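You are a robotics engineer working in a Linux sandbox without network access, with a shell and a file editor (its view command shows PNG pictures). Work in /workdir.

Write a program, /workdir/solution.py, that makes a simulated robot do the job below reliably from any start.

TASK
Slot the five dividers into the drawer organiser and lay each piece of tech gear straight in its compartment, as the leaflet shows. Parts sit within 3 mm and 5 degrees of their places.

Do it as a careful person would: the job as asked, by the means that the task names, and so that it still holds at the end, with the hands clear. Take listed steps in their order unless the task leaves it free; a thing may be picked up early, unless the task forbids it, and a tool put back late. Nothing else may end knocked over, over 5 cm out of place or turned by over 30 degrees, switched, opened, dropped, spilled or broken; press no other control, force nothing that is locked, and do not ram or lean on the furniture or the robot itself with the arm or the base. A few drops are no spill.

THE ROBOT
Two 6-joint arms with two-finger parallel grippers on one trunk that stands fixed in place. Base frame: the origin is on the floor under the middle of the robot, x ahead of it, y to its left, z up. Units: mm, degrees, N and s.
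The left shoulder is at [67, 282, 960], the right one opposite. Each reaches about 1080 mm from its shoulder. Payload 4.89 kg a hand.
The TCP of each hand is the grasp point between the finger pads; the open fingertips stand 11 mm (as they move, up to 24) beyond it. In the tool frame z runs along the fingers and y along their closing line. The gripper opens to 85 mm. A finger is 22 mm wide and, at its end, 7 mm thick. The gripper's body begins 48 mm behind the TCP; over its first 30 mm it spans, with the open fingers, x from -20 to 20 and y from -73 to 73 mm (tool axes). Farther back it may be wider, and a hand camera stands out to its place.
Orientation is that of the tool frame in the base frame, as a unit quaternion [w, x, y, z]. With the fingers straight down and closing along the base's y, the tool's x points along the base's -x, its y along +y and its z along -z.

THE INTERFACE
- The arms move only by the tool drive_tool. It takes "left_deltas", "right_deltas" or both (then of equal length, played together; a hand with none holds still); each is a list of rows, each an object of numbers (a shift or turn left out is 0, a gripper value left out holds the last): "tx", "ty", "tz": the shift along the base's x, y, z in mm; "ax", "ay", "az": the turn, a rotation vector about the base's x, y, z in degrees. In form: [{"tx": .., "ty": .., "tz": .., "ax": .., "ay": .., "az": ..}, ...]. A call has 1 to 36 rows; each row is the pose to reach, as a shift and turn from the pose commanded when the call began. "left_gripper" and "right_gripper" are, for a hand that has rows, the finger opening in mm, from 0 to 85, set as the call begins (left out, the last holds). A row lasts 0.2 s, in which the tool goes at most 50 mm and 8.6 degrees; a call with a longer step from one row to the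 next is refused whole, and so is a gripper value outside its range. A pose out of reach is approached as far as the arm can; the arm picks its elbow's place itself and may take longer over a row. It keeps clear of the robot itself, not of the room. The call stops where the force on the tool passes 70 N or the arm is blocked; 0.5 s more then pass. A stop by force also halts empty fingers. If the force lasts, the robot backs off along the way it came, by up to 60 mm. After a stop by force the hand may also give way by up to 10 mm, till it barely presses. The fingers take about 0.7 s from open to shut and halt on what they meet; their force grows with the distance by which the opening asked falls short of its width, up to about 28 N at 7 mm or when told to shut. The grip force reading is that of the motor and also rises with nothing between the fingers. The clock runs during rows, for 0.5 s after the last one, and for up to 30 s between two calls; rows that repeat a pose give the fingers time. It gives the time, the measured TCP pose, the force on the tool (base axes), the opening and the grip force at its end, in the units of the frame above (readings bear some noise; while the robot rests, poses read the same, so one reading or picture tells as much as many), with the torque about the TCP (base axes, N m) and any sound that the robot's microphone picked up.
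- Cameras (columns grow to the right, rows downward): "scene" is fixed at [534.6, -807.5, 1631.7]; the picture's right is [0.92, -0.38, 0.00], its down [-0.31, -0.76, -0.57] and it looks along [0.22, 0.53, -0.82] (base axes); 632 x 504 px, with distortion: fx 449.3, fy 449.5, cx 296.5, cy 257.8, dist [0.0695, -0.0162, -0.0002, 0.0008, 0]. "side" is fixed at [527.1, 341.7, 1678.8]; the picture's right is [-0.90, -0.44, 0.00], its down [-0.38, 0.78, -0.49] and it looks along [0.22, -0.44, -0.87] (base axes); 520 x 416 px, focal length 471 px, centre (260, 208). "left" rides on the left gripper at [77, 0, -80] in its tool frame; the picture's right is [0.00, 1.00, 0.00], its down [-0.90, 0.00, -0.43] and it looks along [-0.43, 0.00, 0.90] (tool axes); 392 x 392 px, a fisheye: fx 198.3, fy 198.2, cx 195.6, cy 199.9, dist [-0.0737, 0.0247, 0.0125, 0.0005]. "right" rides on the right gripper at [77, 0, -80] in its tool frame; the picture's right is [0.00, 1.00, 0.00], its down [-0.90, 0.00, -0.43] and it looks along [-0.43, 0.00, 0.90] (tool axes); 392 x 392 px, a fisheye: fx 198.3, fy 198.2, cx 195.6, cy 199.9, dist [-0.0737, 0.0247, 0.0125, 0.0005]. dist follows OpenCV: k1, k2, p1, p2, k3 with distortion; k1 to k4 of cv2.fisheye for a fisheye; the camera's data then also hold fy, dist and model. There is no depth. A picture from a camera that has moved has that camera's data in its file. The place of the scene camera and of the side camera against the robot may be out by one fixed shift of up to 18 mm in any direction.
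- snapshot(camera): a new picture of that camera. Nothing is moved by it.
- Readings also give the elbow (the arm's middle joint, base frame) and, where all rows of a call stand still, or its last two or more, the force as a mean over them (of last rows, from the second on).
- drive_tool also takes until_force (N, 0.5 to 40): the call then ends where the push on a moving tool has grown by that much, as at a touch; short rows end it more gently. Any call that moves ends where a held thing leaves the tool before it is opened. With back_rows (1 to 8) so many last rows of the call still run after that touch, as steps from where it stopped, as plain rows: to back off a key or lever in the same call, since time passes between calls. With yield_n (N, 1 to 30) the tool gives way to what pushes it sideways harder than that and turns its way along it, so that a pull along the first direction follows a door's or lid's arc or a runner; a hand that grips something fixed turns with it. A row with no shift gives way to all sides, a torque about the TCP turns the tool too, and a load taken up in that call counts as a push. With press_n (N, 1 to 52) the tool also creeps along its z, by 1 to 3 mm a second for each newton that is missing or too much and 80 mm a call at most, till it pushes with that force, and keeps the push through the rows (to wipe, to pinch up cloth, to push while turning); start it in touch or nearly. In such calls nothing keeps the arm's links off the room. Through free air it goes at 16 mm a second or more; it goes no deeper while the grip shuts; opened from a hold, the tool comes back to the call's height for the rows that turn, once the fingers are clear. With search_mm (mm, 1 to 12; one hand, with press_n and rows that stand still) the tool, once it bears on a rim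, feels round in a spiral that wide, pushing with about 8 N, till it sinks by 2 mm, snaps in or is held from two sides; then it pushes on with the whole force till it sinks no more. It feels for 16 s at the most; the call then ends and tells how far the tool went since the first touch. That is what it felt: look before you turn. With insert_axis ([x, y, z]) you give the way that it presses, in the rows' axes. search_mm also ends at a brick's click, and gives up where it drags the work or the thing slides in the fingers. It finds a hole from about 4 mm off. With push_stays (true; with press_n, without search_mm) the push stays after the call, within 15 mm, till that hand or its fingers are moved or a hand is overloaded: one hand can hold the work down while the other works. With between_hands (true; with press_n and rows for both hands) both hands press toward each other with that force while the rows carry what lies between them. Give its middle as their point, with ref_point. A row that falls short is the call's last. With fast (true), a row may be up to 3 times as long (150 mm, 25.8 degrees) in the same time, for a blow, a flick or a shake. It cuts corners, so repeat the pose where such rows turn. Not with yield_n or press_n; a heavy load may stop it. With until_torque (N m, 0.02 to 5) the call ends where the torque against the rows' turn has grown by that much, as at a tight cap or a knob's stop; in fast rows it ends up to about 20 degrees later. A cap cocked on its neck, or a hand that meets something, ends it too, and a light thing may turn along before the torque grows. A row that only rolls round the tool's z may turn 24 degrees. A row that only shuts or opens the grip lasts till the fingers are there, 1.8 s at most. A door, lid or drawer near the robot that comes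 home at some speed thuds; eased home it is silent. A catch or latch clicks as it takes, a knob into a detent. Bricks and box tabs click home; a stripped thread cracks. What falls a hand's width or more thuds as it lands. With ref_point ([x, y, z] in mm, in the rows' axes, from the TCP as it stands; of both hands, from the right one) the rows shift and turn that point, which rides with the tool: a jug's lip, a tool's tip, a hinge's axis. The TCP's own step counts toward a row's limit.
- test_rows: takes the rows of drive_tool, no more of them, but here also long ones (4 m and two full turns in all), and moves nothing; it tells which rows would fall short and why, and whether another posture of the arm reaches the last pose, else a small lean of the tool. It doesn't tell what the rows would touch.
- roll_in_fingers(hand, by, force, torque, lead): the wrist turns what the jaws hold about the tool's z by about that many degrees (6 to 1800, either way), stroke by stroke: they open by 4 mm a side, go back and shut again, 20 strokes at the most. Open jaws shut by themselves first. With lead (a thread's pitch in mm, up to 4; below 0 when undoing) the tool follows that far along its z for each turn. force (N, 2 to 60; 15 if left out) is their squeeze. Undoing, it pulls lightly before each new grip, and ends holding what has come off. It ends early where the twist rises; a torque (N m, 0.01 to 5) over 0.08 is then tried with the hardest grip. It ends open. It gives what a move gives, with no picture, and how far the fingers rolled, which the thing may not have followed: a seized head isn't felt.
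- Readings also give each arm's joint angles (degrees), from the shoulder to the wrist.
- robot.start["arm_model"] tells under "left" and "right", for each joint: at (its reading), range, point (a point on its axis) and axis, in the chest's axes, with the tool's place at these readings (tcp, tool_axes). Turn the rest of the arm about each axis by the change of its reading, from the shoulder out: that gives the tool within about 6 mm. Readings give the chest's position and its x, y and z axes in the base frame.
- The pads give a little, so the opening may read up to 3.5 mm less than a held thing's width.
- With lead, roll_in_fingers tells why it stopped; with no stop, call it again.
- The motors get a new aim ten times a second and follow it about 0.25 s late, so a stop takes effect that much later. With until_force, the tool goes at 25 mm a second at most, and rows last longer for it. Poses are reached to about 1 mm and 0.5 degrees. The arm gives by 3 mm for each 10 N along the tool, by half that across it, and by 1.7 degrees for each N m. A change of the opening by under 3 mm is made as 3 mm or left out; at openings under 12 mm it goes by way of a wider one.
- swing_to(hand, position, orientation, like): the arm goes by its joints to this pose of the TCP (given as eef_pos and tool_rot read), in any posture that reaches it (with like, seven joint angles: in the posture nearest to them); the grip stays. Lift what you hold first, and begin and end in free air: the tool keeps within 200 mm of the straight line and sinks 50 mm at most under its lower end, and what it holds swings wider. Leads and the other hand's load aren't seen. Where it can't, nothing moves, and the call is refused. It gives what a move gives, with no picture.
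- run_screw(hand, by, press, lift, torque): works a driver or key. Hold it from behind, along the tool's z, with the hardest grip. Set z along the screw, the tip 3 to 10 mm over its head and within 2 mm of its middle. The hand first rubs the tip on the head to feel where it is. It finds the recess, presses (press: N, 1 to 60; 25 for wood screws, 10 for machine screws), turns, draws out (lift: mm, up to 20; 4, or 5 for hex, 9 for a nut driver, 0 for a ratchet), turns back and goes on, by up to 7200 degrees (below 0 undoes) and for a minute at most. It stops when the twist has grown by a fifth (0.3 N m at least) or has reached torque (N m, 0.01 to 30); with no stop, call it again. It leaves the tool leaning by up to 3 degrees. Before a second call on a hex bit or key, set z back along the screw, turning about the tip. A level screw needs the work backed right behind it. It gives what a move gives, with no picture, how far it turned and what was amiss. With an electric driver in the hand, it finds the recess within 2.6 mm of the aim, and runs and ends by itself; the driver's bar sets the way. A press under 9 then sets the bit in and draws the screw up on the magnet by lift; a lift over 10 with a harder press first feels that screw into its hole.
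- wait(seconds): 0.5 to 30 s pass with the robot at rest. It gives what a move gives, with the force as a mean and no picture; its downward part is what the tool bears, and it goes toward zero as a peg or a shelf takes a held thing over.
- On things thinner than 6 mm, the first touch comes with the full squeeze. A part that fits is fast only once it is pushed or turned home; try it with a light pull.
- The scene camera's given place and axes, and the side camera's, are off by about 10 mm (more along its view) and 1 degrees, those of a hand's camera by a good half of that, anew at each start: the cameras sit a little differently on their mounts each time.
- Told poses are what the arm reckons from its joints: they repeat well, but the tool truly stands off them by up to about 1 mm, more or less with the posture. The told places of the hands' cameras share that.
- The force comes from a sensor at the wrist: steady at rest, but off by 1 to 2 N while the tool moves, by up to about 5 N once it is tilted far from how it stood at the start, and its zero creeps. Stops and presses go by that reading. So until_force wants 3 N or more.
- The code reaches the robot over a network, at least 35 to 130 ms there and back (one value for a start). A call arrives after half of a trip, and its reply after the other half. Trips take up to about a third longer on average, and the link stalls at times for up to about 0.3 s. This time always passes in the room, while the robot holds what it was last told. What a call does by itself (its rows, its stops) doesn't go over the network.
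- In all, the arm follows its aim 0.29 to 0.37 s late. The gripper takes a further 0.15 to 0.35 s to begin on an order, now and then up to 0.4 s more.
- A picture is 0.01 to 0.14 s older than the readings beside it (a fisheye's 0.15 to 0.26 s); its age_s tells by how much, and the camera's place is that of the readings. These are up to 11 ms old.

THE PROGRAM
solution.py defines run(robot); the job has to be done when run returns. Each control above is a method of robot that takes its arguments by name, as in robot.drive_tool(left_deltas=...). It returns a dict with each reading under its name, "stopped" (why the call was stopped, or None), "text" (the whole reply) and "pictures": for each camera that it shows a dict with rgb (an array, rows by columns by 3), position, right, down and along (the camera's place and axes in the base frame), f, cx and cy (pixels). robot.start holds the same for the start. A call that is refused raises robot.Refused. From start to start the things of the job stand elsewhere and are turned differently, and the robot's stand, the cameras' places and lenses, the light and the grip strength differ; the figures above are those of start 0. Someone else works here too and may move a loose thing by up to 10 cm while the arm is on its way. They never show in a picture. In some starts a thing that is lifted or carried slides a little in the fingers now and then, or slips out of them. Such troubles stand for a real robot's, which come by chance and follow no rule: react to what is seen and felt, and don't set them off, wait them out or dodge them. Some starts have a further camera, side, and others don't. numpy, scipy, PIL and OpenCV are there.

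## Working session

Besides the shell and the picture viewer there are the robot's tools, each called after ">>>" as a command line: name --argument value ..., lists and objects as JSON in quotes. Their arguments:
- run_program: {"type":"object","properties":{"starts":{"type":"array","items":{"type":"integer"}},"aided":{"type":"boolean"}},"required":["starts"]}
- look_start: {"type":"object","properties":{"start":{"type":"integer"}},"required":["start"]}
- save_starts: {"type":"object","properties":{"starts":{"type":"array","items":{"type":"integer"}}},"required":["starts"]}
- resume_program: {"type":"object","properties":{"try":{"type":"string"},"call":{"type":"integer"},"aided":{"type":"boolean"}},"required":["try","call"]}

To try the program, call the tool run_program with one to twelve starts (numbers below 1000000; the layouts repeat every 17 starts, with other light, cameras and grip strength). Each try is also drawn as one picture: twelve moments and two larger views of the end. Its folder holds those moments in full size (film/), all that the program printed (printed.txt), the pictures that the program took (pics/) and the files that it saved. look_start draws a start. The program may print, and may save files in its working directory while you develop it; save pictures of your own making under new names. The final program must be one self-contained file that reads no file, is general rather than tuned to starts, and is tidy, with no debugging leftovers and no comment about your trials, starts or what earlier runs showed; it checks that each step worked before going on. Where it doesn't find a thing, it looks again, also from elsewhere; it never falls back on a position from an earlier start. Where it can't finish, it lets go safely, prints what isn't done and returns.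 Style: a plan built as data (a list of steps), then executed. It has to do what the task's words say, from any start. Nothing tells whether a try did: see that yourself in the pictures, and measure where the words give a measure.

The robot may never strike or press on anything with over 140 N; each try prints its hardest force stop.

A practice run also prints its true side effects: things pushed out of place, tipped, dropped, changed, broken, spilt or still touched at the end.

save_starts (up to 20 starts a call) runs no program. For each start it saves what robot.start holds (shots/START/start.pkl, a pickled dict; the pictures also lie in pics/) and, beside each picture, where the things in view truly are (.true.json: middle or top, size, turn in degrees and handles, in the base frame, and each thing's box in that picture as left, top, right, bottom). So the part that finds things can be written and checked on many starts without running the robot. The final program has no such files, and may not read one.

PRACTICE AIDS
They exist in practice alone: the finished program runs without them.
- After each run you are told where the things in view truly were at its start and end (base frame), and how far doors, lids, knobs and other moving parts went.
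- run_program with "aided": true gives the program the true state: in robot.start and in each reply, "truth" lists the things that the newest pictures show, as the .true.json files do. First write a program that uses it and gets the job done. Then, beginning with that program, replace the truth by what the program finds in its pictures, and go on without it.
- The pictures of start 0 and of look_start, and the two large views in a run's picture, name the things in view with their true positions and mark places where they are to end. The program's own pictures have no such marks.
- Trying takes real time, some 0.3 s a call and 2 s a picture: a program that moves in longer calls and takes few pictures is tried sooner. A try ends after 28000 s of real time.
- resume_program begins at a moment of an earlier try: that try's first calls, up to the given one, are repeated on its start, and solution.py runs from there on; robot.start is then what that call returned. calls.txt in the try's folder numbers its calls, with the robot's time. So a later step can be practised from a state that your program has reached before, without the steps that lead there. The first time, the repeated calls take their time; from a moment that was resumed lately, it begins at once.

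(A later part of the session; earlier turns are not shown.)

View /workdir/v/m0.png

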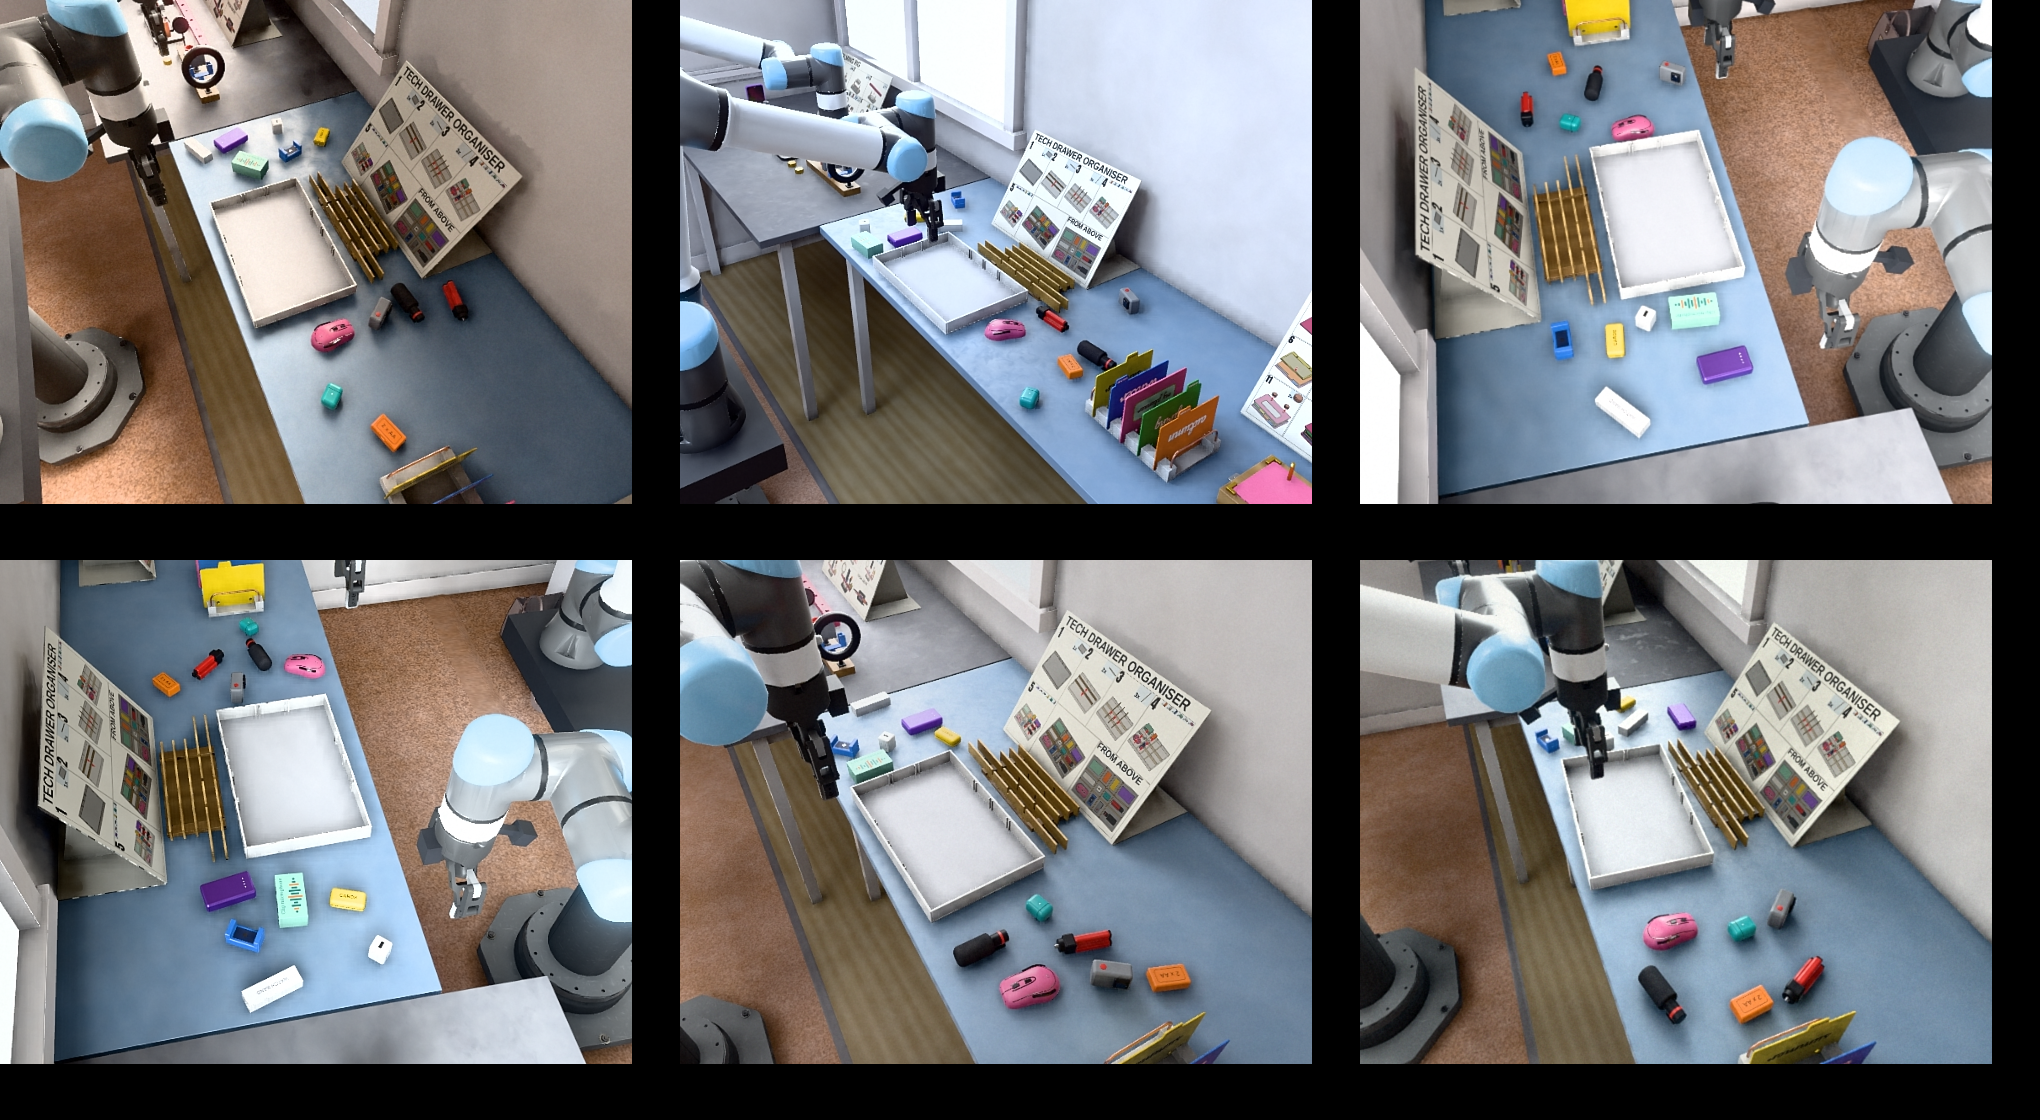

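View /workdir/v/m1.png

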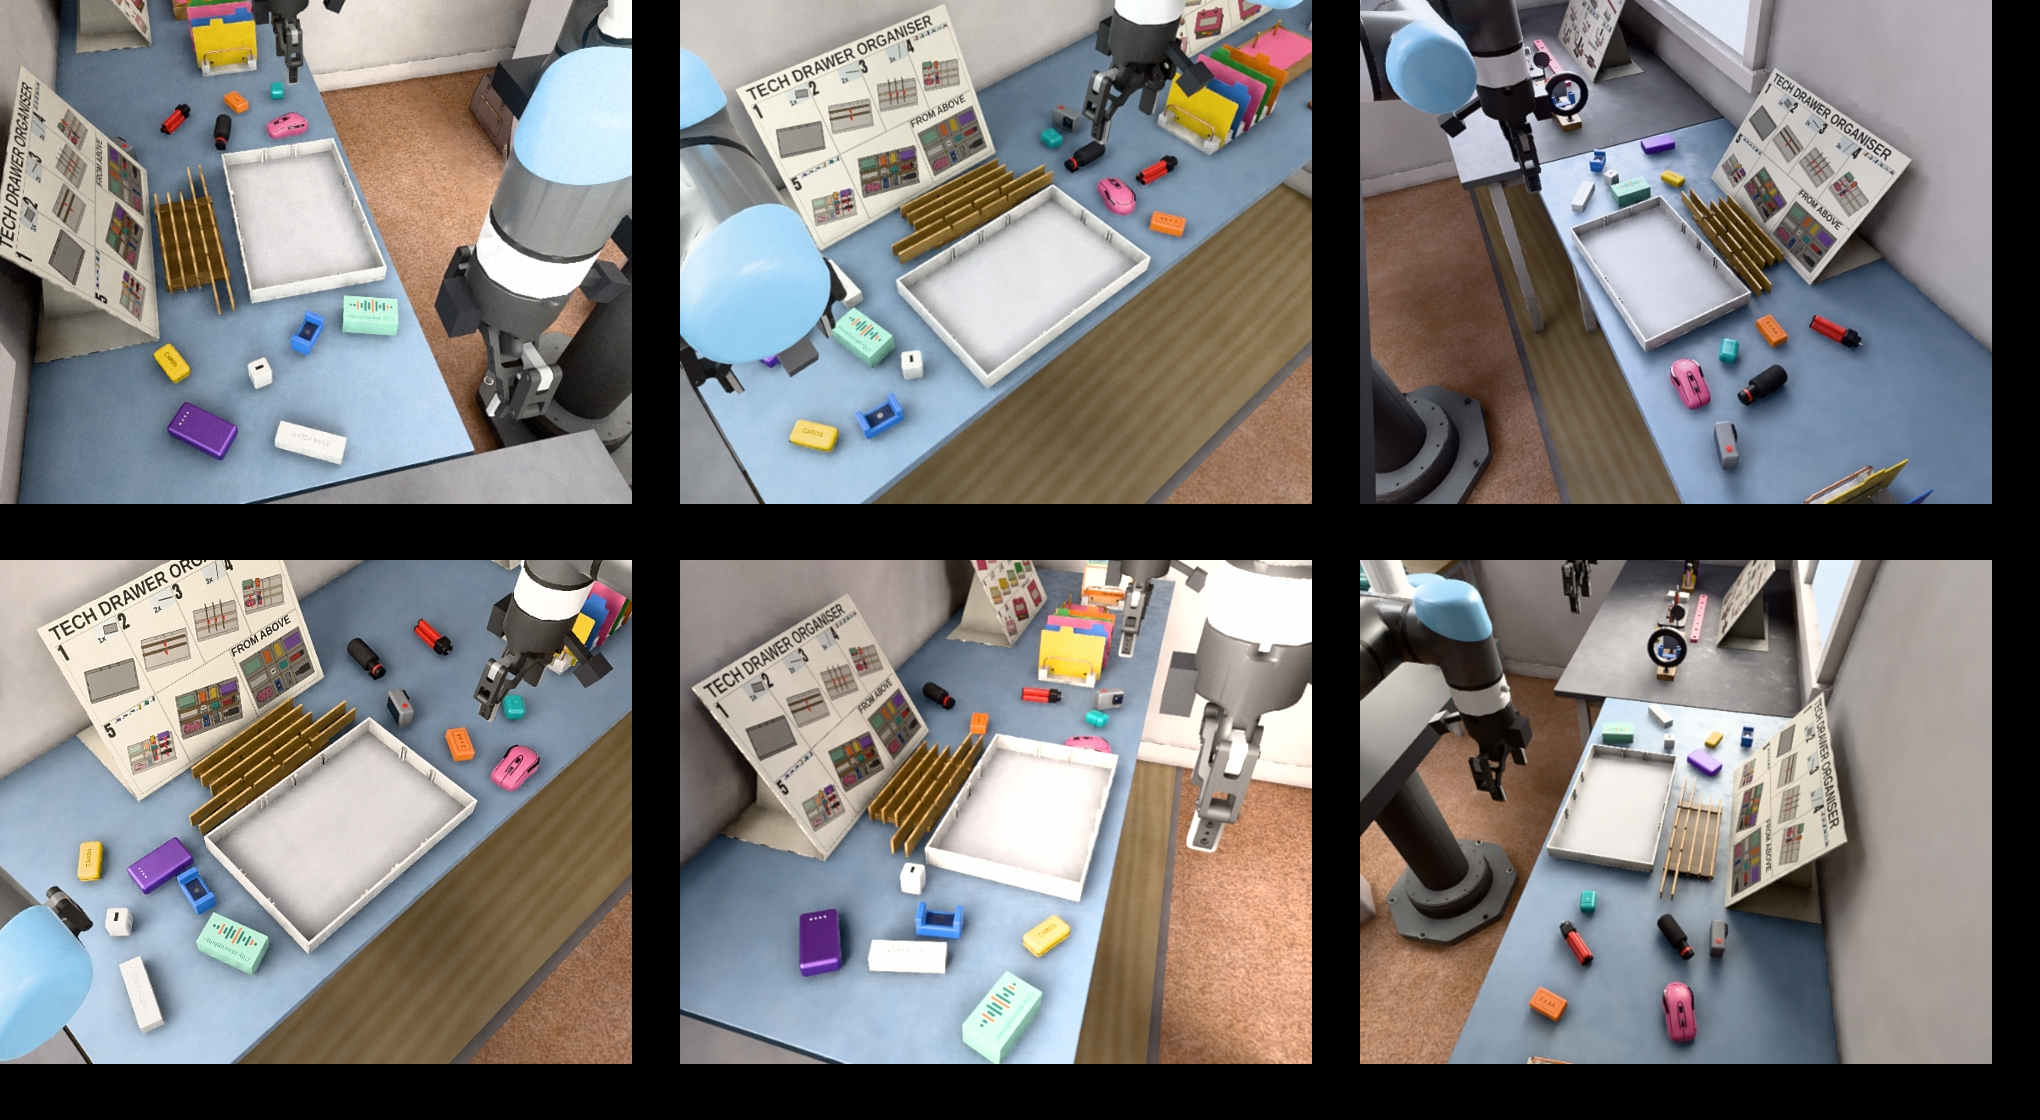

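View /workdir/v/m2.png

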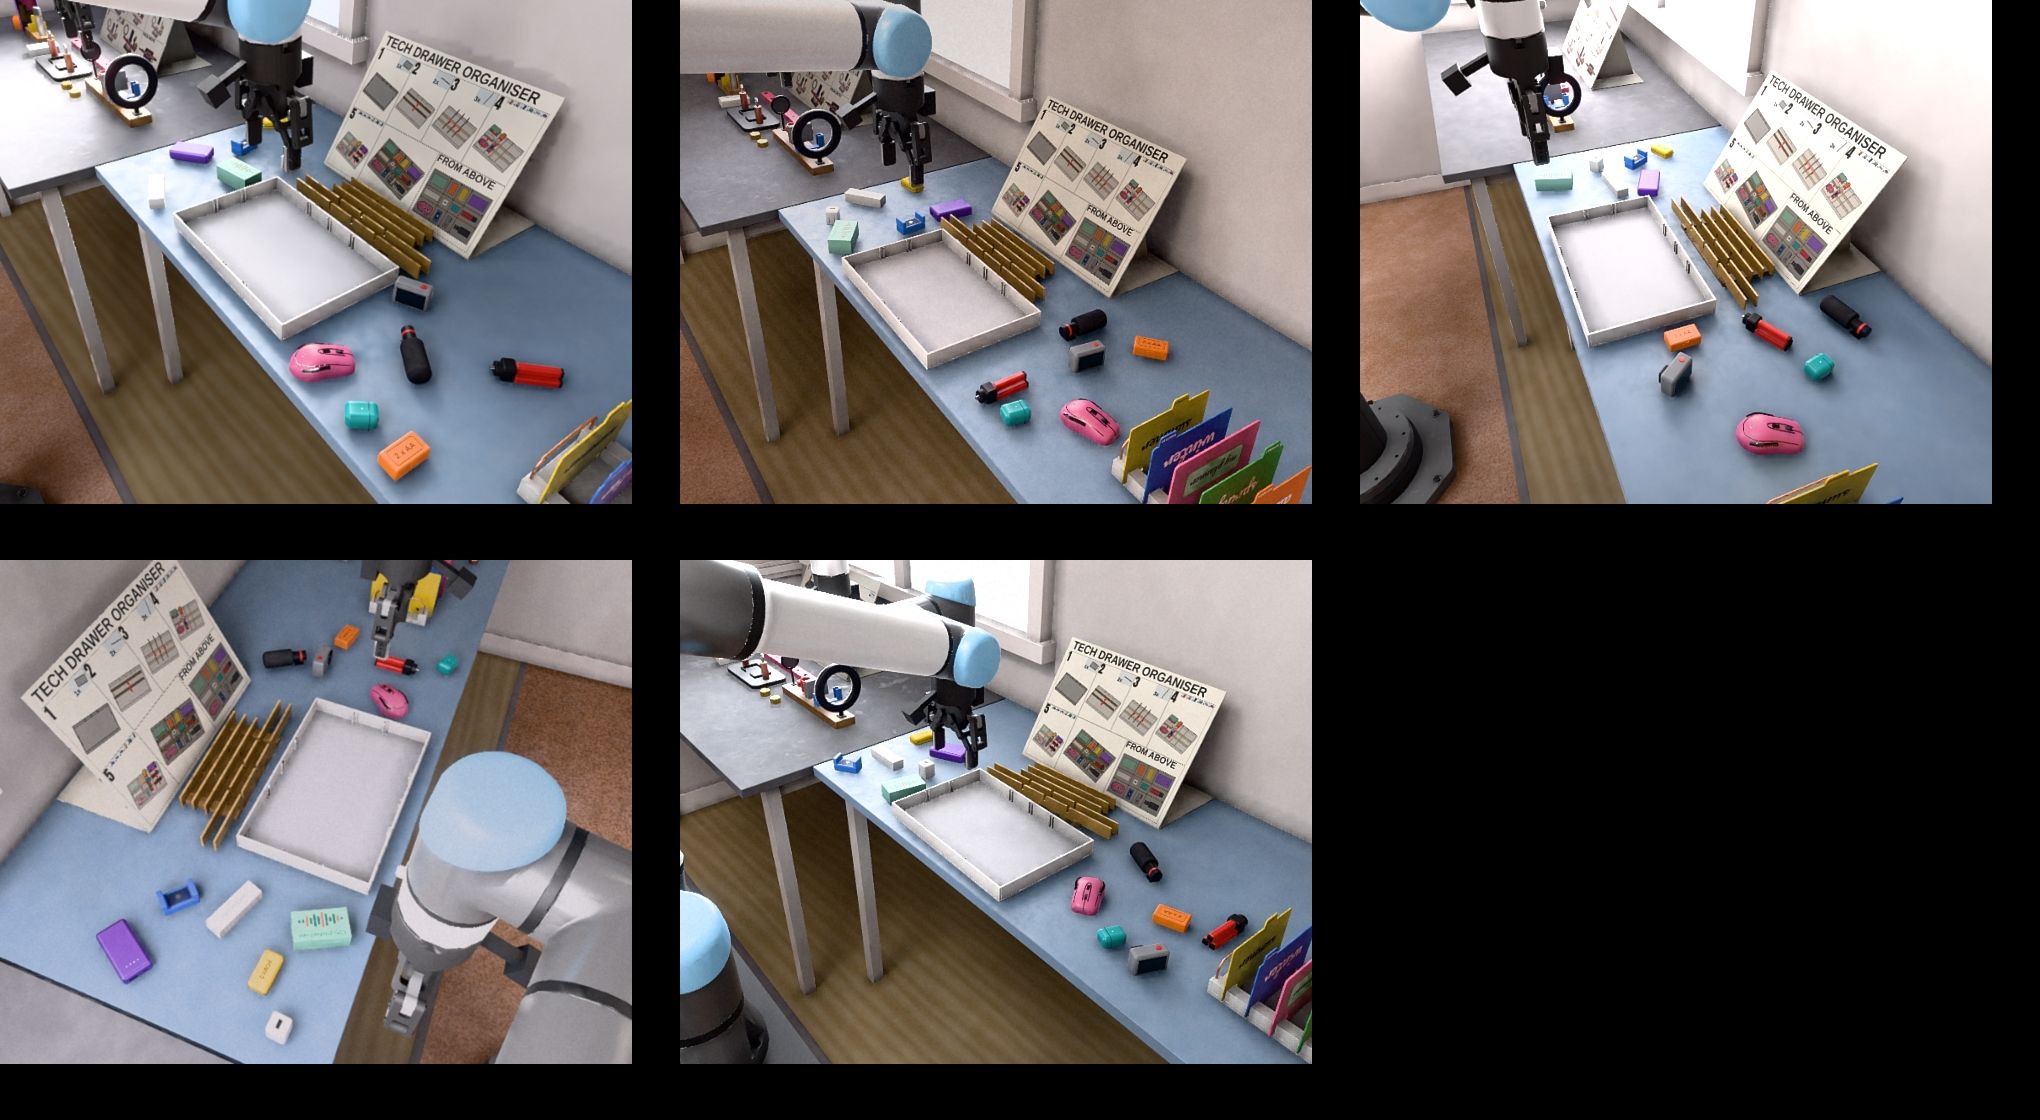

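```bash
cd /workdir; python3 -c "
import json,glob,pickle,numpy as np
R={}
for s in range(17):
    T={}
    for f in sorted(glob.glob(f'shots/{s}/pics/*.true.json')):
        for t in json.load(open(f))['things']:
            T[(t['name'],tuple(t['centre']))]=t
    d=pickle.load(open(f'shots/{s}/start.pkl','rb'))
    tr=[t for t in T.values() if t['name']=='drawer organiser'][0]
    ld=sorted([t for t in T.values() if t['name']=='long divider'],key=lambda t:t['centre'][0])[0]
    print(s,len(T),tr['centre'],tr['yaw'],ld['centre'],ld['yaw'],d['left_eef_pos'],d['right_eef_pos'],d['pictures']['left']['f'],d['pictures']['left']['rgb'].shape,d['chest position'])
    for t in T.values(): R.setdefault(t['name'],[]).append(t['centre']+[t['yaw']])
for k,v in R.items(): v=np.array(v); print(k,len(v),v.min(0),v.max(0))
"
```

```text
0 16 [729.0, -209.0, 757.0] -91.0 [890.0, -210.0, 758.0] -90.0 [632.8, 316.5, 1008.0] [512.4, -226.4, 1072.1] 198.3 (392, 392, 3) [-0.1, -0.1, 960.0]
1 16 [725.0, -197.0, 757.0] -89.0 [878.0, -286.0, 758.0] -91.0 [609.5, 153.1, 985.4] [591.9, -315.7, 994.3] 198.3 (392, 392, 3) [-0.1, 0.1, 959.9]
2 16 [732.0, -202.0, 757.0] -89.0 [882.0, -192.0, 758.0] -89.0 [609.4, 240.0, 1064.8] [600.7, -352.7, 999.3] 198.3 (392, 392, 3) [-0.0, -0.0, 959.9]
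3 16 [740.0, -216.0, 757.0] -88.0 [890.0, -210.0, 758.0] -90.0 [594.5, 223.8, 990.5] [611.8, -356.5, 1071.2] 198.3 (392, 392, 3) [-0.0, -0.2, 960.0]
4 16 [727.0, -126.0, 757.0] -88.0 [890.0, -110.0, 758.0] -90.0 [588.2, 275.2, 981.2] [510.0, -233.2, 1075.3] 198.3 (392, 392, 3) [0.0, -0.1, 960.1]
5 16 [730.0, -212.0, 757.0] -95.0 [890.0, -210.0, 758.0] -90.0 [519.2, 211.0, 1053.2] [630.9, -311.6, 993.7] 198.3 (392, 392, 3) [0.1, -0.1, 959.9]
6 16 [721.0, -220.0, 757.0] -90.0 [881.0, -204.0, 758.0] -88.0 [661.2, 300.7, 1060.0] [706.3, -358.3, 987.6] 198.3 (392, 392, 3) [-0.0, 0.1, 960.0]
7 16 [712.0, -186.0, 757.0] -90.0 [869.0, -220.0, 758.0] -93.0 [612.9, 234.4, 1076.1] [644.4, -286.0, 1069.8] 198.3 (392, 392, 3) [-0.0, -0.1, 959.7]
8 16 [730.0, -218.0, 757.0] -85.0 [890.0, -210.0, 758.0] -90.0 [536.4, 164.4, 1055.5] [514.2, -222.2, 1067.9] 198.3 (392, 392, 3) [0.1, 0.1, 960.0]
9 16 [736.0, -110.0, 757.0] -90.0 [883.0, -113.0, 758.0] -88.0 [696.3, 362.1, 1024.9] [630.6, -299.1, 997.3] 198.3 (392, 392, 3) [0.1, -0.1, 960.0]
10 16 [730.0, -125.0, 757.0] -90.0 [879.0, -122.0, 758.0] -92.0 [515.0, 220.0, 1056.9] [626.7, -311.6, 989.9] 198.3 (392, 392, 3) [0.0, 0.1, 960.2]
11 16 [721.0, -77.0, 757.0] -91.0 [870.0, -146.0, 758.0] -92.0 [567.4, 255.9, 1085.4] [586.9, -286.8, 1013.9] 198.3 (392, 392, 3) [-0.0, -0.0, 959.9]
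12 16 [736.0, -210.0, 757.0] -90.0 [887.0, -232.0, 758.0] -90.0 [609.3, 291.6, 1005.9] [661.2, -306.4, 1012.0] 198.3 (392, 392, 3) [-0.1, -0.0, 960.0]
13 16 [714.0, -134.0, 757.0] -91.0 [860.0, -82.0, 758.0] -90.0 [603.4, 320.2, 1072.3] [607.7, -222.6, 1075.5] 198.3 (392, 392, 3) [-0.2, 0.3, 960.1]
14 16 [718.0, -217.0, 757.0] -91.0 [887.0, -242.0, 758.0] -90.0 [646.1, 271.3, 1036.9] [577.4, -280.8, 1077.2] 198.3 (392, 392, 3) [0.0, 0.0, 960.1]
15 16 [726.0, -216.0, 757.0] -91.0 [882.0, -188.0, 758.0] -89.0 [527.6, 189.3, 1034.2] [698.1, -297.3, 1046.5] 198.3 (392, 392, 3) [-0.1, 0.2, 960.0]
16 16 [720.0, -207.0, 757.0] -91.0 [879.0, -207.0, 758.0] -85.0 [663.2, 237.7, 1037.0] [603.9, -251.6, 989.8] 198.3 (392, 392, 3) [-0.1, -0.1, 960.0]
drawer organiser 17 [ 712. -220.  757.  -95.] [740. -77. 757. -85.]
long divider 34 [ 860. -286.  758.  -93.] [914. -82. 758. -85.]
short divider 51 [ 908. -287.  758.  -93.] [986. -82. 758. -85.]
pink travel mouse 17 [ 625. -652.  755. -148.] [ 931. -356.  755.  169.]
green clip microphone carton 17 [ 631.   29.  757. -178.] [806. 281. 757. 102.]
purple power bank 17 [ 692.   39.  752. -179.] [970. 249. 752. 175.]
mini shotgun microphone 17 [ 642. -647.  757. -124.] [1037. -372.  757.  180.]
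white watch strap carton 17 [ 638.   53.  752. -179.] [905. 341. 752. 152.]
folded red tripod 17 [ 667. -692.  753. -172.] [1032. -429.  753.  179.]
blue phone clamp 17 [ 618.   50.  756. -163.] [1030.  243.  756.  135.]
orange battery case 17 [ 627. -686.  750. -174.] [ 963. -376.  750.  160.]
grey action camera 17 [ 634. -656.  761. -171.] [1041. -358.  761.  171.]
yellow card safe 17 [ 642.   49.  750. -144.] [1019.  317.  750.  160.]
```

>>> look_start --start 9

```text
t: 0.0
left_eef_pos: [696.3, 362.1, 1024.9]
left_tool_rot: [0.0, 0.0, 1.0, 0.0]
left_force: [0.0, 0.0, 0.0]
left_wrist_torque: [0.0, 0.0, 0.0]
left_gripper_width: 85.2
left_finger_force: 0.0
left_joint angles: [-7.0, 19.8, 0.0, 84.0, 103.7, 90.0, -7.0]
left_elbow: [204.0, 430.0, 1360.0]
right_eef_pos: [630.6, -299.1, 997.3]
right_tool_rot: [0.0, 0.001, 1.0, 0.0]
right_force: [0.0, 0.0, 0.0]
right_wrist_torque: [0.0, 0.0, 0.0]
right_gripper_width: 85.2
right_finger_force: 0.0
right_joint angles: [-1.3, 13.5, 0.0, 96.4, 109.9, 90.0, -1.3]
right_elbow: [159.0, -414.8, 1373.0]
chest position: [0.1, -0.1, 960.0]
chest axes: [[1.0, -0.0004, 0.0], [0.0004, 1.0, 0.0], [0.0, 0.0, 1.0]]
pictures: runs/002_start9/pics/000_scene.png, runs/002_start9/pics/000_right.png, runs/002_start9/pics/000_left.png, runs/002_start9/pics/000_side.png
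```

```bash
cd /workdir; python3 -c "
import cv2,numpy as np
im=cv2.imread('shots/7/pics/000_scene.png')
src=np.float32([[57,89],[267,4],[314,157],[144,247]])
dst=np.float32([[0,0],[1400,0],[1400,1000],[0,1000]])
H=cv2.getPerspectiveTransform(src,dst)
cv2.imwrite('v/a.png',cv2.warpPerspective(im,H,(1400,1000),flags=cv2.INTER_CUBIC))
"; ls
```

```text
pics
runs
shots
start0
v
```

View /workdir/v/a.png

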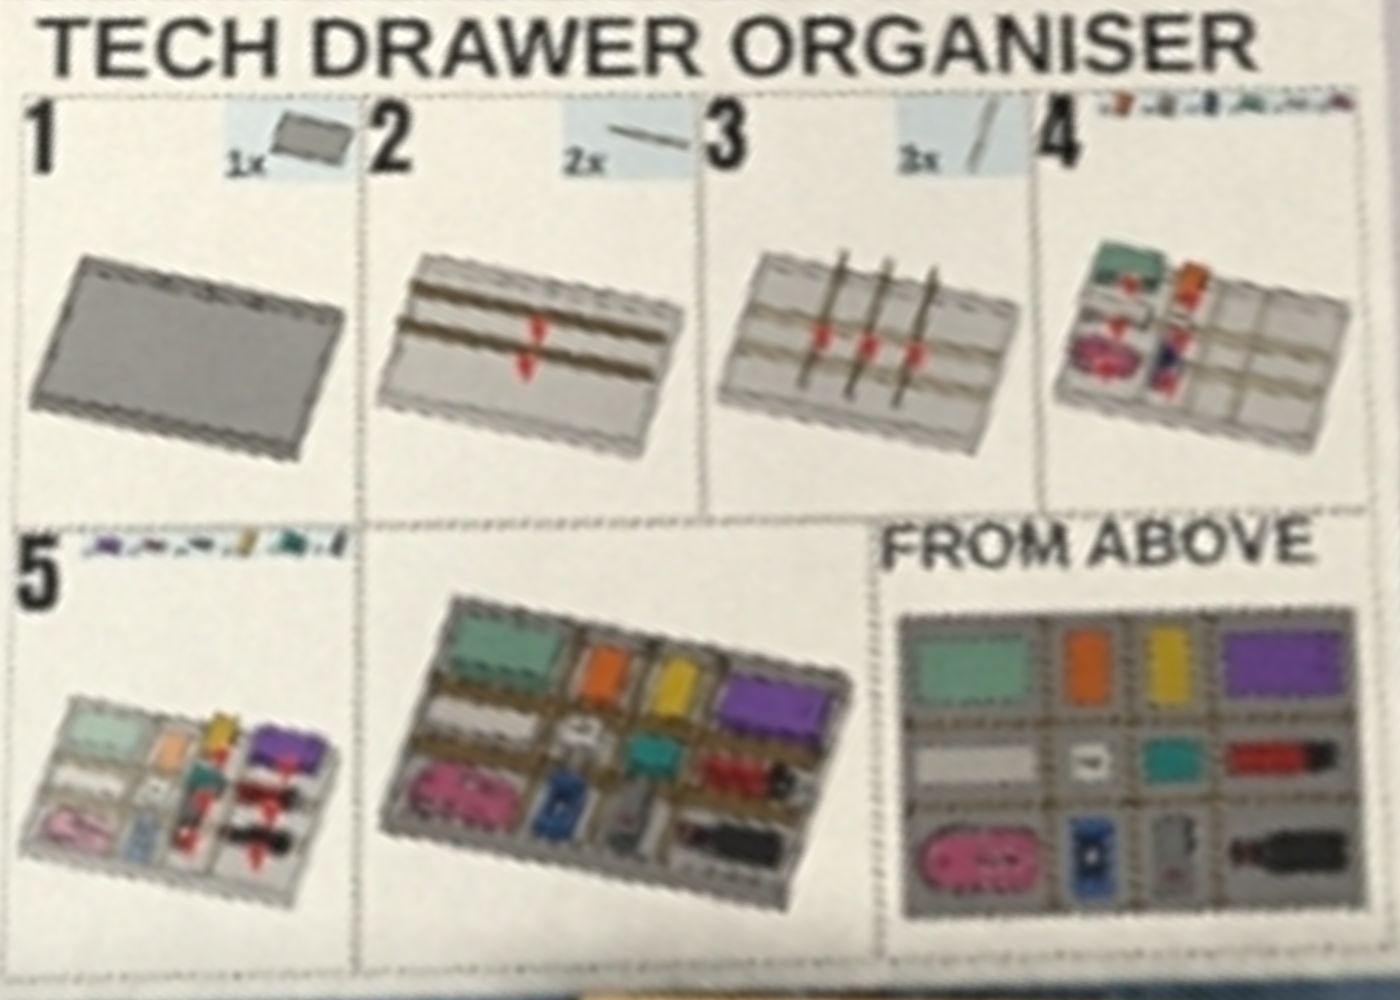

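View /workdir/runs/002_start9/pics/000_scene.png

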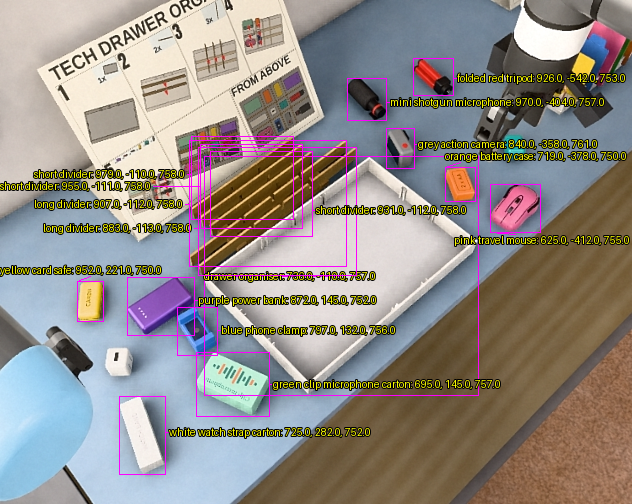

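```bash
cd /workdir; ls -R runs; python3 -c "
import pickle
for s in range(17):
    d=pickle.load(open(f'shots/{s}/start.pkl','rb'))
    p=d['pictures']
    print(s,[ (c,p[c]['f'],p[c]['cx'],p[c]['cy'],p[c].get('dist')) for c in ('left','right')][:2], p['scene']['position'], p['side']['position'] if 'side' in p else None)
"
```

```text
runs:
002_start9

runs/002_start9:
pics

runs/002_start9/pics:
000_left.json
000_left.png
000_right.json
000_right.png
000_scene.json
000_scene.png
000_side.json
000_side.png
0 [('left', 198.3, 195.6, 199.9, array([-0.0737,  0.0247,  0.0125,  0.0005])), ('right', 198.3, 195.6, 199.9, array([-0.0737,  0.0247,  0.0125,  0.0005]))] [ 534.6 -807.5 1631.7] [ 527.1  341.7 1678.8]
1 [('left', 198.3, 195.6, 199.9, array([-0.0737,  0.0247,  0.0125,  0.0005])), ('right', 198.3, 195.6, 199.9, array([-0.0737,  0.0247,  0.0125,  0.0005]))] [  -60.3 -1495.9  1736.5] [ 301.8 -947.3 1375.9]
2 [('left', 198.3, 195.6, 199.9, array([-0.0737,  0.0247,  0.0125,  0.0005])), ('right', 198.3, 195.6, 199.9, array([-0.0737,  0.0247,  0.0125,  0.0005]))] [ 906.1  644.7 1887.3] [  529.9 -1118.3  1252.7]
3 [('left', 198.3, 195.6, 199.9, array([-0.0737,  0.0247,  0.0125,  0.0005])), ('right', 198.3, 195.6, 199.9, array([-0.0737,  0.0247,  0.0125,  0.0005]))] [ 905.6  689.8 1835.6] [ 332.6 -869.7 1485.1]
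4 [('left', 198.3, 195.6, 199.9, array([-0.0737,  0.0247,  0.0125,  0.0005])), ('right', 198.3, 195.6, 199.9, array([-0.0737,  0.0247,  0.0125,  0.0005]))] [ 443.2 -799.  1559.1] [  244.7 -1321.3  2059. ]
5 [('left', 198.3, 195.6, 199.9, array([-0.0737,  0.0247,  0.0125,  0.0005])), ('right', 198.3, 195.6, 199.9, array([-0.0737,  0.0247,  0.0125,  0.0005]))] [ 495.8 -964.6 1510.5] [1036.9  225.6 1663. ]
6 [('left', 198.3, 195.6, 199.9, array([-0.0737,  0.0247,  0.0125,  0.0005])), ('right', 198.3, 195.6, 199.9, array([-0.0737,  0.0247,  0.0125,  0.0005]))] [ 883.1  518.  1536.5] [  187.2 -1125.1  1559.6]
7 [('left', 198.3, 195.6, 199.9, array([-0.0737,  0.0247,  0.0125,  0.0005])), ('right', 198.3, 195.6, 199.9, array([-0.0737,  0.0247,  0.0125,  0.0005]))] [ 248.8  279.2 1572.1] [ 949.6 -771.7 1572.4]
8 [('left', 198.3, 195.6, 199.9, array([-0.0737,  0.0247,  0.0125,  0.0005])), ('right', 198.3, 195.6, 199.9, array([-0.0737,  0.0247,  0.0125,  0.0005]))] [ 453.5 -897.1 1522.6] [  228.3 -1432.7  1996.6]
9 [('left', 198.3, 195.6, 199.9, array([-0.0737,  0.0247,  0.0125,  0.0005])), ('right', 198.3, 195.6, 199.9, array([-0.0737,  0.0247,  0.0125,  0.0005]))] [ 352.   304.6 1648.2] [  22.3 -827.3 2239.8]
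10 [('left', 198.3, 195.6, 199.9, array([-0.0737,  0.0247,  0.0125,  0.0005])), ('right', 198.3, 195.6, 199.9, array([-0.0737,  0.0247,  0.0125,  0.0005]))] [ 575.5  660.7 1353. ] [ 963.8 1218.3 1894.8]
11 [('left', 198.3, 195.6, 199.9, array([-0.0737,  0.0247,  0.0125,  0.0005])), ('right', 198.3, 195.6, 199.9, array([-0.0737,  0.0247,  0.0125,  0.0005]))] [ 909.6 -786.8 1553.3] [  50.7  885.3 2065.3]
12 [('left', 198.3, 195.6, 199.9, array([-0.0737,  0.0247,  0.0125,  0.0005])), ('right', 198.3, 195.6, 199.9, array([-0.0737,  0.0247,  0.0125,  0.0005]))] [ 268.5 -890.6 1386.9] [ 665.5  459.8 1632.1]
13 [('left', 198.3, 195.6, 199.9, array([-0.0737,  0.0247,  0.0125,  0.0005])), ('right', 198.3, 195.6, 199.9, array([-0.0737,  0.0247,  0.0125,  0.0005]))] [  142.4 -1123.3  1535.7] [ 1017.1 -1246.8  1536.2]
14 [('left', 198.3, 195.6, 199.9, array([-0.0737,  0.0247,  0.0125,  0.0005])), ('right', 198.3, 195.6, 199.9, array([-0.0737,  0.0247,  0.0125,  0.0005]))] [ 505.1 -955.1 1423.4] [ 735.7  351.8 1665.6]
15 [('left', 198.3, 195.6, 199.9, array([-0.0737,  0.0247,  0.0125,  0.0005])), ('right', 198.3, 195.6, 199.9, array([-0.0737,  0.0247,  0.0125,  0.0005]))] [ 555.7  419.8 1619.9] [ 356.5 -918.  1427.8]
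16 [('left', 198.3, 195.6, 199.9, array([-0.0737,  0.0247,  0.0125,  0.0005])), ('right', 198.3, 195.6, 199.9, array([-0.0737,  0.0247,  0.0125,  0.0005]))] [  -38.  -1106.9  1567.8] [1052.9 -916.5 1486.6]
```

```bash
cd /workdir
cat > dev.py <<'EOF'
import numpy as np, pickle, os
from scipy.spatial.transform import Rotation as Rot
DOWN=Rot.from_quat([0,1,0,0])
def rq(q): return Rot.from_quat([q[1],q[2],q[3],q[0]])
def ori(yaw=0,pitch=0,roll=0):
    # pitch>0: fingers point forward (+x) when yaw=0
    return Rot.from_euler('z',yaw,degrees=True)*Rot.from_euler('y',-pitch,degrees=True)*Rot.from_euler('x',roll,degrees=True)*DOWN
class D:
    def __init__(s,robot): s.r=robot; s.last=robot.start; s.shots=[]
    def pose(s,h): return np.array(s.last[h+'_eef_pos'],float), rq(s.last[h+'_tool_rot'])
    def go(s,h,p,R=None,grip=None,step=40,hold=0,**kw):
        p0,R0=s.pose(h); R=R0 if R is None else R
        dp=np.array(p,float)-p0; dr=(R*R0.inv()).as_rotvec(degrees=True)
        n=int(max(1,np.ceil(np.linalg.norm(dp)/step),np.ceil(np.linalg.norm(dr)/8)))
        rows=[dict(zip(('tx','ty','tz','ax','ay','az'),map(float,np.r_[dp,dr]*(i+1)/n))) for i in range(n)]
        rows+=[rows[-1]]*hold
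        a={h+'_deltas':rows}
        if grip is not None: a[h+'_gripper']=grip
        s.last=s.r.drive_tool(**a,**kw)
        p1,R1=s.pose(h)
        print(h,'go',np.round(p,1),'err',np.round(p1-p,2),np.round((R1*R.inv()).as_rotvec(degrees=True),2),s.last['stopped'],'F',s.last[h+'_force'],'w',s.last[h+'_gripper_width'],list(s.last['pictures']))
        return s.last
    def snap(s,c,tag=''):
        r=s.r.snapshot(camera=c)
        s.shots.append(dict(cam=c,tag=tag,pic=r['pictures'][c],read={k:v for k,v in s.last.items() if k!='pictures'},snap={k:v for k,v in r.items() if k!='pictures'}))
        return r
    def save(s,n='shots.pkl'): pickle.dump(s.shots,open(n,'wb'))
EOF
cat > solution.py <<'EOF'
import sys,os
sys.path.insert(0,'/workdir')
from dev import *
def run(robot):
    print(os.getcwd(), [m for m in dir(robot) if not m.startswith('_')])
    d=D(robot)
    r=d.go('right',[729,-209,950],ori(0)); print(r['text'])
    r=d.snap('right','tray'); print(r['text'], r.keys())
    d.go('right',[729,-209,950],ori(0))
    d.go('right',[830,-209,810],ori(0)); d.snap('right','farwall')
    d.go('right',[860,-209,800],ori(0)); d.snap('right','farwall2')
    d.go('right',[900,-209,810],ori(0)); d.snap('right','rack')
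    d.go('right',[729,-300,850],ori(-90)); 
    d.go('right',[729,-380,800],ori(-90)); d.snap('right','endwall')
    d.go('right',[729,-330,850],ori(-90)); 
    d.go('right',[729,-330,765],ori(-90)); d.snap('right','endwall2')
    d.go('right',[729,-330,850],ori(-90)); 
    d.go('right',[900,-330,880],ori(0,20)); d.snap('right','leaf0')
    d.go('right',[990,-320,850],ori(0,30)); d.snap('right','leaf1')
    d.go('right',[900,-330,880],ori(0,20)); 
    d.go('right',[880,-400,830],ori(90,0)); 
    d.go('right',[900,-370,800],ori(90,20)); d.snap('right','rackend')
    d.save()
EOF
```

```text
(no output)
```

>>> run_program --starts '[0]' --aided true

```text
start 0: the program ran to its end; ended at 27 s after 24 calls; force stops 0; side effects: none; picture: runs/003_start0/film.png
truly, at the start (base frame, mm): drawer organiser middle [729.0, -209.0, 757.0], turned -91.0 degrees; long divider middle [890.0, -210.0, 758.0], turned -90.0 degrees; long divider middle [914.0, -210.0, 758.0], turned -90.0 degrees; short divider middle [938.0, -210.0, 758.0], turned -90.0 degrees; short divider middle [962.0, -210.0, 758.0], turned -90.0 degrees; short divider middle [986.0, -210.0, 758.0], turned -90.0 degrees; pink travel mouse middle [749.0, -468.0, 755.0], turned 4.0 degrees; green clip microphone carton middle [760.0, 78.0, 757.0], turned -46.0 degrees; purple power bank middle [744.0, 203.0, 752.0], turned -162.0 degrees; mini shotgun microphone middle [932.0, -468.0, 757.0], turned 94.0 degrees; white watch strap carton middle [645.0, 199.0, 752.0], turned -70.0 degrees; folded red tripod middle [1032.0, -502.0, 753.0], turned -104.0 degrees; blue phone clamp middle [883.0, 87.0, 756.0], turned 15.0 degrees; orange battery case middle [759.0, -686.0,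 750.0], turned -71.0 degrees; grey action camera middle [862.0, -471.0, 761.0], turned 38.0 degrees; yellow card safe middle [991.0, 112.0, 750.0], turned -132.0 degrees
truly, at the end (base frame, mm): drawer organiser middle [729.0, -209.0, 757.0], turned -91.0 degrees; long divider middle [890.0, -210.0, 758.0], turned -90.0 degrees; long divider middle [914.0, -210.0, 758.0], turned -90.0 degrees; short divider middle [938.0, -210.0, 758.0], turned -90.0 degrees; short divider middle [962.0, -210.0, 758.0], turned -90.0 degrees; short divider middle [986.0, -210.0, 758.0], turned -90.0 degrees; pink travel mouse middle [749.0, -468.0, 755.0], turned 4.0 degrees; green clip microphone carton middle [760.0, 78.0, 757.0], turned -46.0 degrees; purple power bank middle [744.0, 203.0, 752.0], turned -162.0 degrees; mini shotgun microphone middle [932.0, -468.0, 757.0], turned 94.0 degrees; white watch strap carton middle [645.0, 199.0, 752.0], turned -70.0 degrees; folded red tripod middle [1032.0, -502.0, 753.0], turned -104.0 degrees; blue phone clamp middle [883.0, 87.0, 756.0], turned 15.0 degrees; orange battery case middle [759.0, -686.0, 750.0], turned -71.0 degrees; grey action camera middle [862.0, -471.0, 761.0], turned 38.0 degrees; yellow card safe middle [991.0, 112.0, 750.0], turned -132.0 degrees
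/workdir/runs/003_start0 ['Refused', 'start']
right go [ 729 -209  950] err [0.4 0.  0.2] [0.   0.23 0.  ] None F [-0.6, 0.7, -0.6] w 85.2 []
t: 2.2
left_eef_pos: [632.9, 316.6, 1007.9]
left_tool_rot: [0.0, 0.0, 1.0, 0.0]
left_force: [0.4, 0.3, -0.1]
left_wrist_torque: [-0.04, 0.03, 0.0]
left_gripper_width: 85.2
left_finger_force: 0.0
left_joint angles: [-3.0, 12.9, 0.0, 95.6, 108.4, 90.0, -3.1]
left_elbow: [155.0, 417.9, 1374.0]
right_eef_pos: [729.4, -209.0, 950.2]
right_tool_rot: [-0.002, 0.0, 1.0, 0.0]
right_force: [-0.6, 0.7, -0.6]
right_wrist_torque: [-0.1, -0.1, 0.01]
right_gripper_width: 85.2
right_finger_force: 0.0
right_joint angles: [6.5, 31.2, 0.0, 78.3, 109.3, 90.0, 6.5]
right_elbow: [278.1, -388.0, 1324.1]
right joints allow a turn about the tool's z of: [160.0, -180.0]
chest position: [-0.0, -0.1, 960.0]
chest axes: [[1.0, 0.0001, -0.0001], [-0.0001, 1.0, 0.0], [0.0001, 0.0, 1.0]]
taken dict_keys(['stopped', 'text', 'taken', 'truth', 'pictures'])
right go [ 729 -209  950] err [ 0.2  0.  -0.1] [0.   0.11 0.  ] None F [-0.8, 0.5, -0.8] w 85.2 []
right go [ 830 -209  810] err [-0.4  0.3 -0.1] [-0.23 -0.34  0.  ] None F [-0.4, 0.6, 0.3] w 85.2 []
right go [ 860 -209  800] err [ 0.  -0.4  0.3] [0.   0.11 0.  ] None F [-0.6, 0.6, -0.7] w 85.2 []
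right go [ 900 -209  810] err [-0.7  0.5 -0.6] [0.   0.11 0.  ] None F [-0.5, 0.9, -0.2] w 85.2 []
right go [ 729 -300  850] err [ 0.4 -0.1  0.5] [-0.24 -0.41  0.16] None F [-0.3, 0.7, -0.1] w 85.2 []
right go [ 729 -380  800] err [ 0.2 -0.3 -0.3] [-0.    0.16 -0.16] None F [-0.9, 0.9, -0.2] w 85.2 []
right go [ 729 -330  850] err [0.1 0.4 0.1] [-0.24  0.08 -0.16] None F [-0.1, 0.9, -0.5] w 85.2 []
right go [ 729 -330  765] err [-0.3 -0.5 -0.2] [0.32 0.   0.32] None F [-0.6, 0.9, 0.2] w 85.2 []
right go [ 729 -330  850] err [-0.1  0.4  0.3] [-0.32 -0.16 -0.32] None F [-0.2, -0.3, 0.4] w 85.2 []
right go [ 900 -330  880] err [ 0.3 -0.1  0. ] [-0.02  0.19  0.11] None F [0.1, 0.5, 0.3] w 85.2 []
right go [ 990 -320  850] err [-0.3 -0.3  0. ] [-0.14  0.09  0.08] None F [0.5, 1.3, 2.4] w 85.2 []
right go [ 900 -330  880] err [0.1 0.2 0. ] [-0.11 -0.17 -0.02] None F [0.4, 0.3, 0.6] w 85.2 []
right go [ 880 -400  830] err [ 0.2  0.2 -0.4] [-0.16  0.32 -0.08] None F [-0.3, 0.5, 0.4] w 85.2 []
right go [ 900 -370  800] err [ 0.5 -0.4  1.1] [-0.3  -0.16 -0.03] None F [0.3, 0.7, 0.4] w 85.2 []
```

```bash
cd /workdir; ls runs/003_start0 runs/003_start0/pics; cat runs/003_start0/calls.txt | head; cat > mont.py <<'EOF'
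import sys,cv2,numpy as np
def mont(files,out,scale=2,cols=2):
    ims=[cv2.resize(cv2.imread(f) if isinstance(f,str) else f,None,fx=scale,fy=scale,interpolation=cv2.INTER_CUBIC) for f in files]
    h=max(i.shape[0] for i in ims); w=max(i.shape[1] for i in ims)
    rows=(len(ims)+cols-1)//cols
    o=np.zeros((rows*h,cols*w,3),np.uint8)
    for k,i in enumerate(ims): o[k//cols*h:k//cols*h+i.shape[0],k%cols*w:k%cols*w+i.shape[1]]=i
    cv2.imwrite(out,o)
if __name__=='__main__': mont(sys.argv[4:],sys.argv[1],float(sys.argv[2]),int(sys.argv[3]))
EOF
F=($(ls runs/003_start0/pics/*right.png)); echo ${F[@]}; python3 mont.py v/a.png 2 2 ${F[@]: -9:4};  python3 mont.py v/b.png 2 2 ${F[@]: -5:2} ${F[@]: -2:2}
```

```text
runs/003_start0:
calls.txt
film
film.png
pics
printed.txt
shots.pkl
solution.py

runs/003_start0/pics:
000_left.json
000_left.png
000_right.json
000_right.png
000_scene.json
000_scene.png
000_side.json
000_side.png
002_right.json
002_right.png
006_right.json
006_right.png
008_right.json
008_right.png
010_right.json
010_right.png
014_right.json
014_right.png
017_right.json
017_right.png
021_right.json
021_right.png
023_right.json
023_right.png
028_right.json
028_right.png
1 2.2 s drive_tool
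2 2.3 s snapshot
3 3.2 s drive_tool
4 5.0 s drive_tool
5 5.1 s snapshot
6 6.1 s drive_tool
7 6.2 s snapshot
8 7.4 s drive_tool
9 7.5 s snapshot
10 10.7 s drive_tool
runs/003_start0/pics/000_right.png runs/003_start0/pics/002_right.png runs/003_start0/pics/006_right.png runs/003_start0/pics/008_right.png runs/003_start0/pics/010_right.png runs/003_start0/pics/014_right.png runs/003_start0/pics/017_right.png runs/003_start0/pics/021_right.png runs/003_start0/pics/023_right.png runs/003_start0/pics/028_right.png
```

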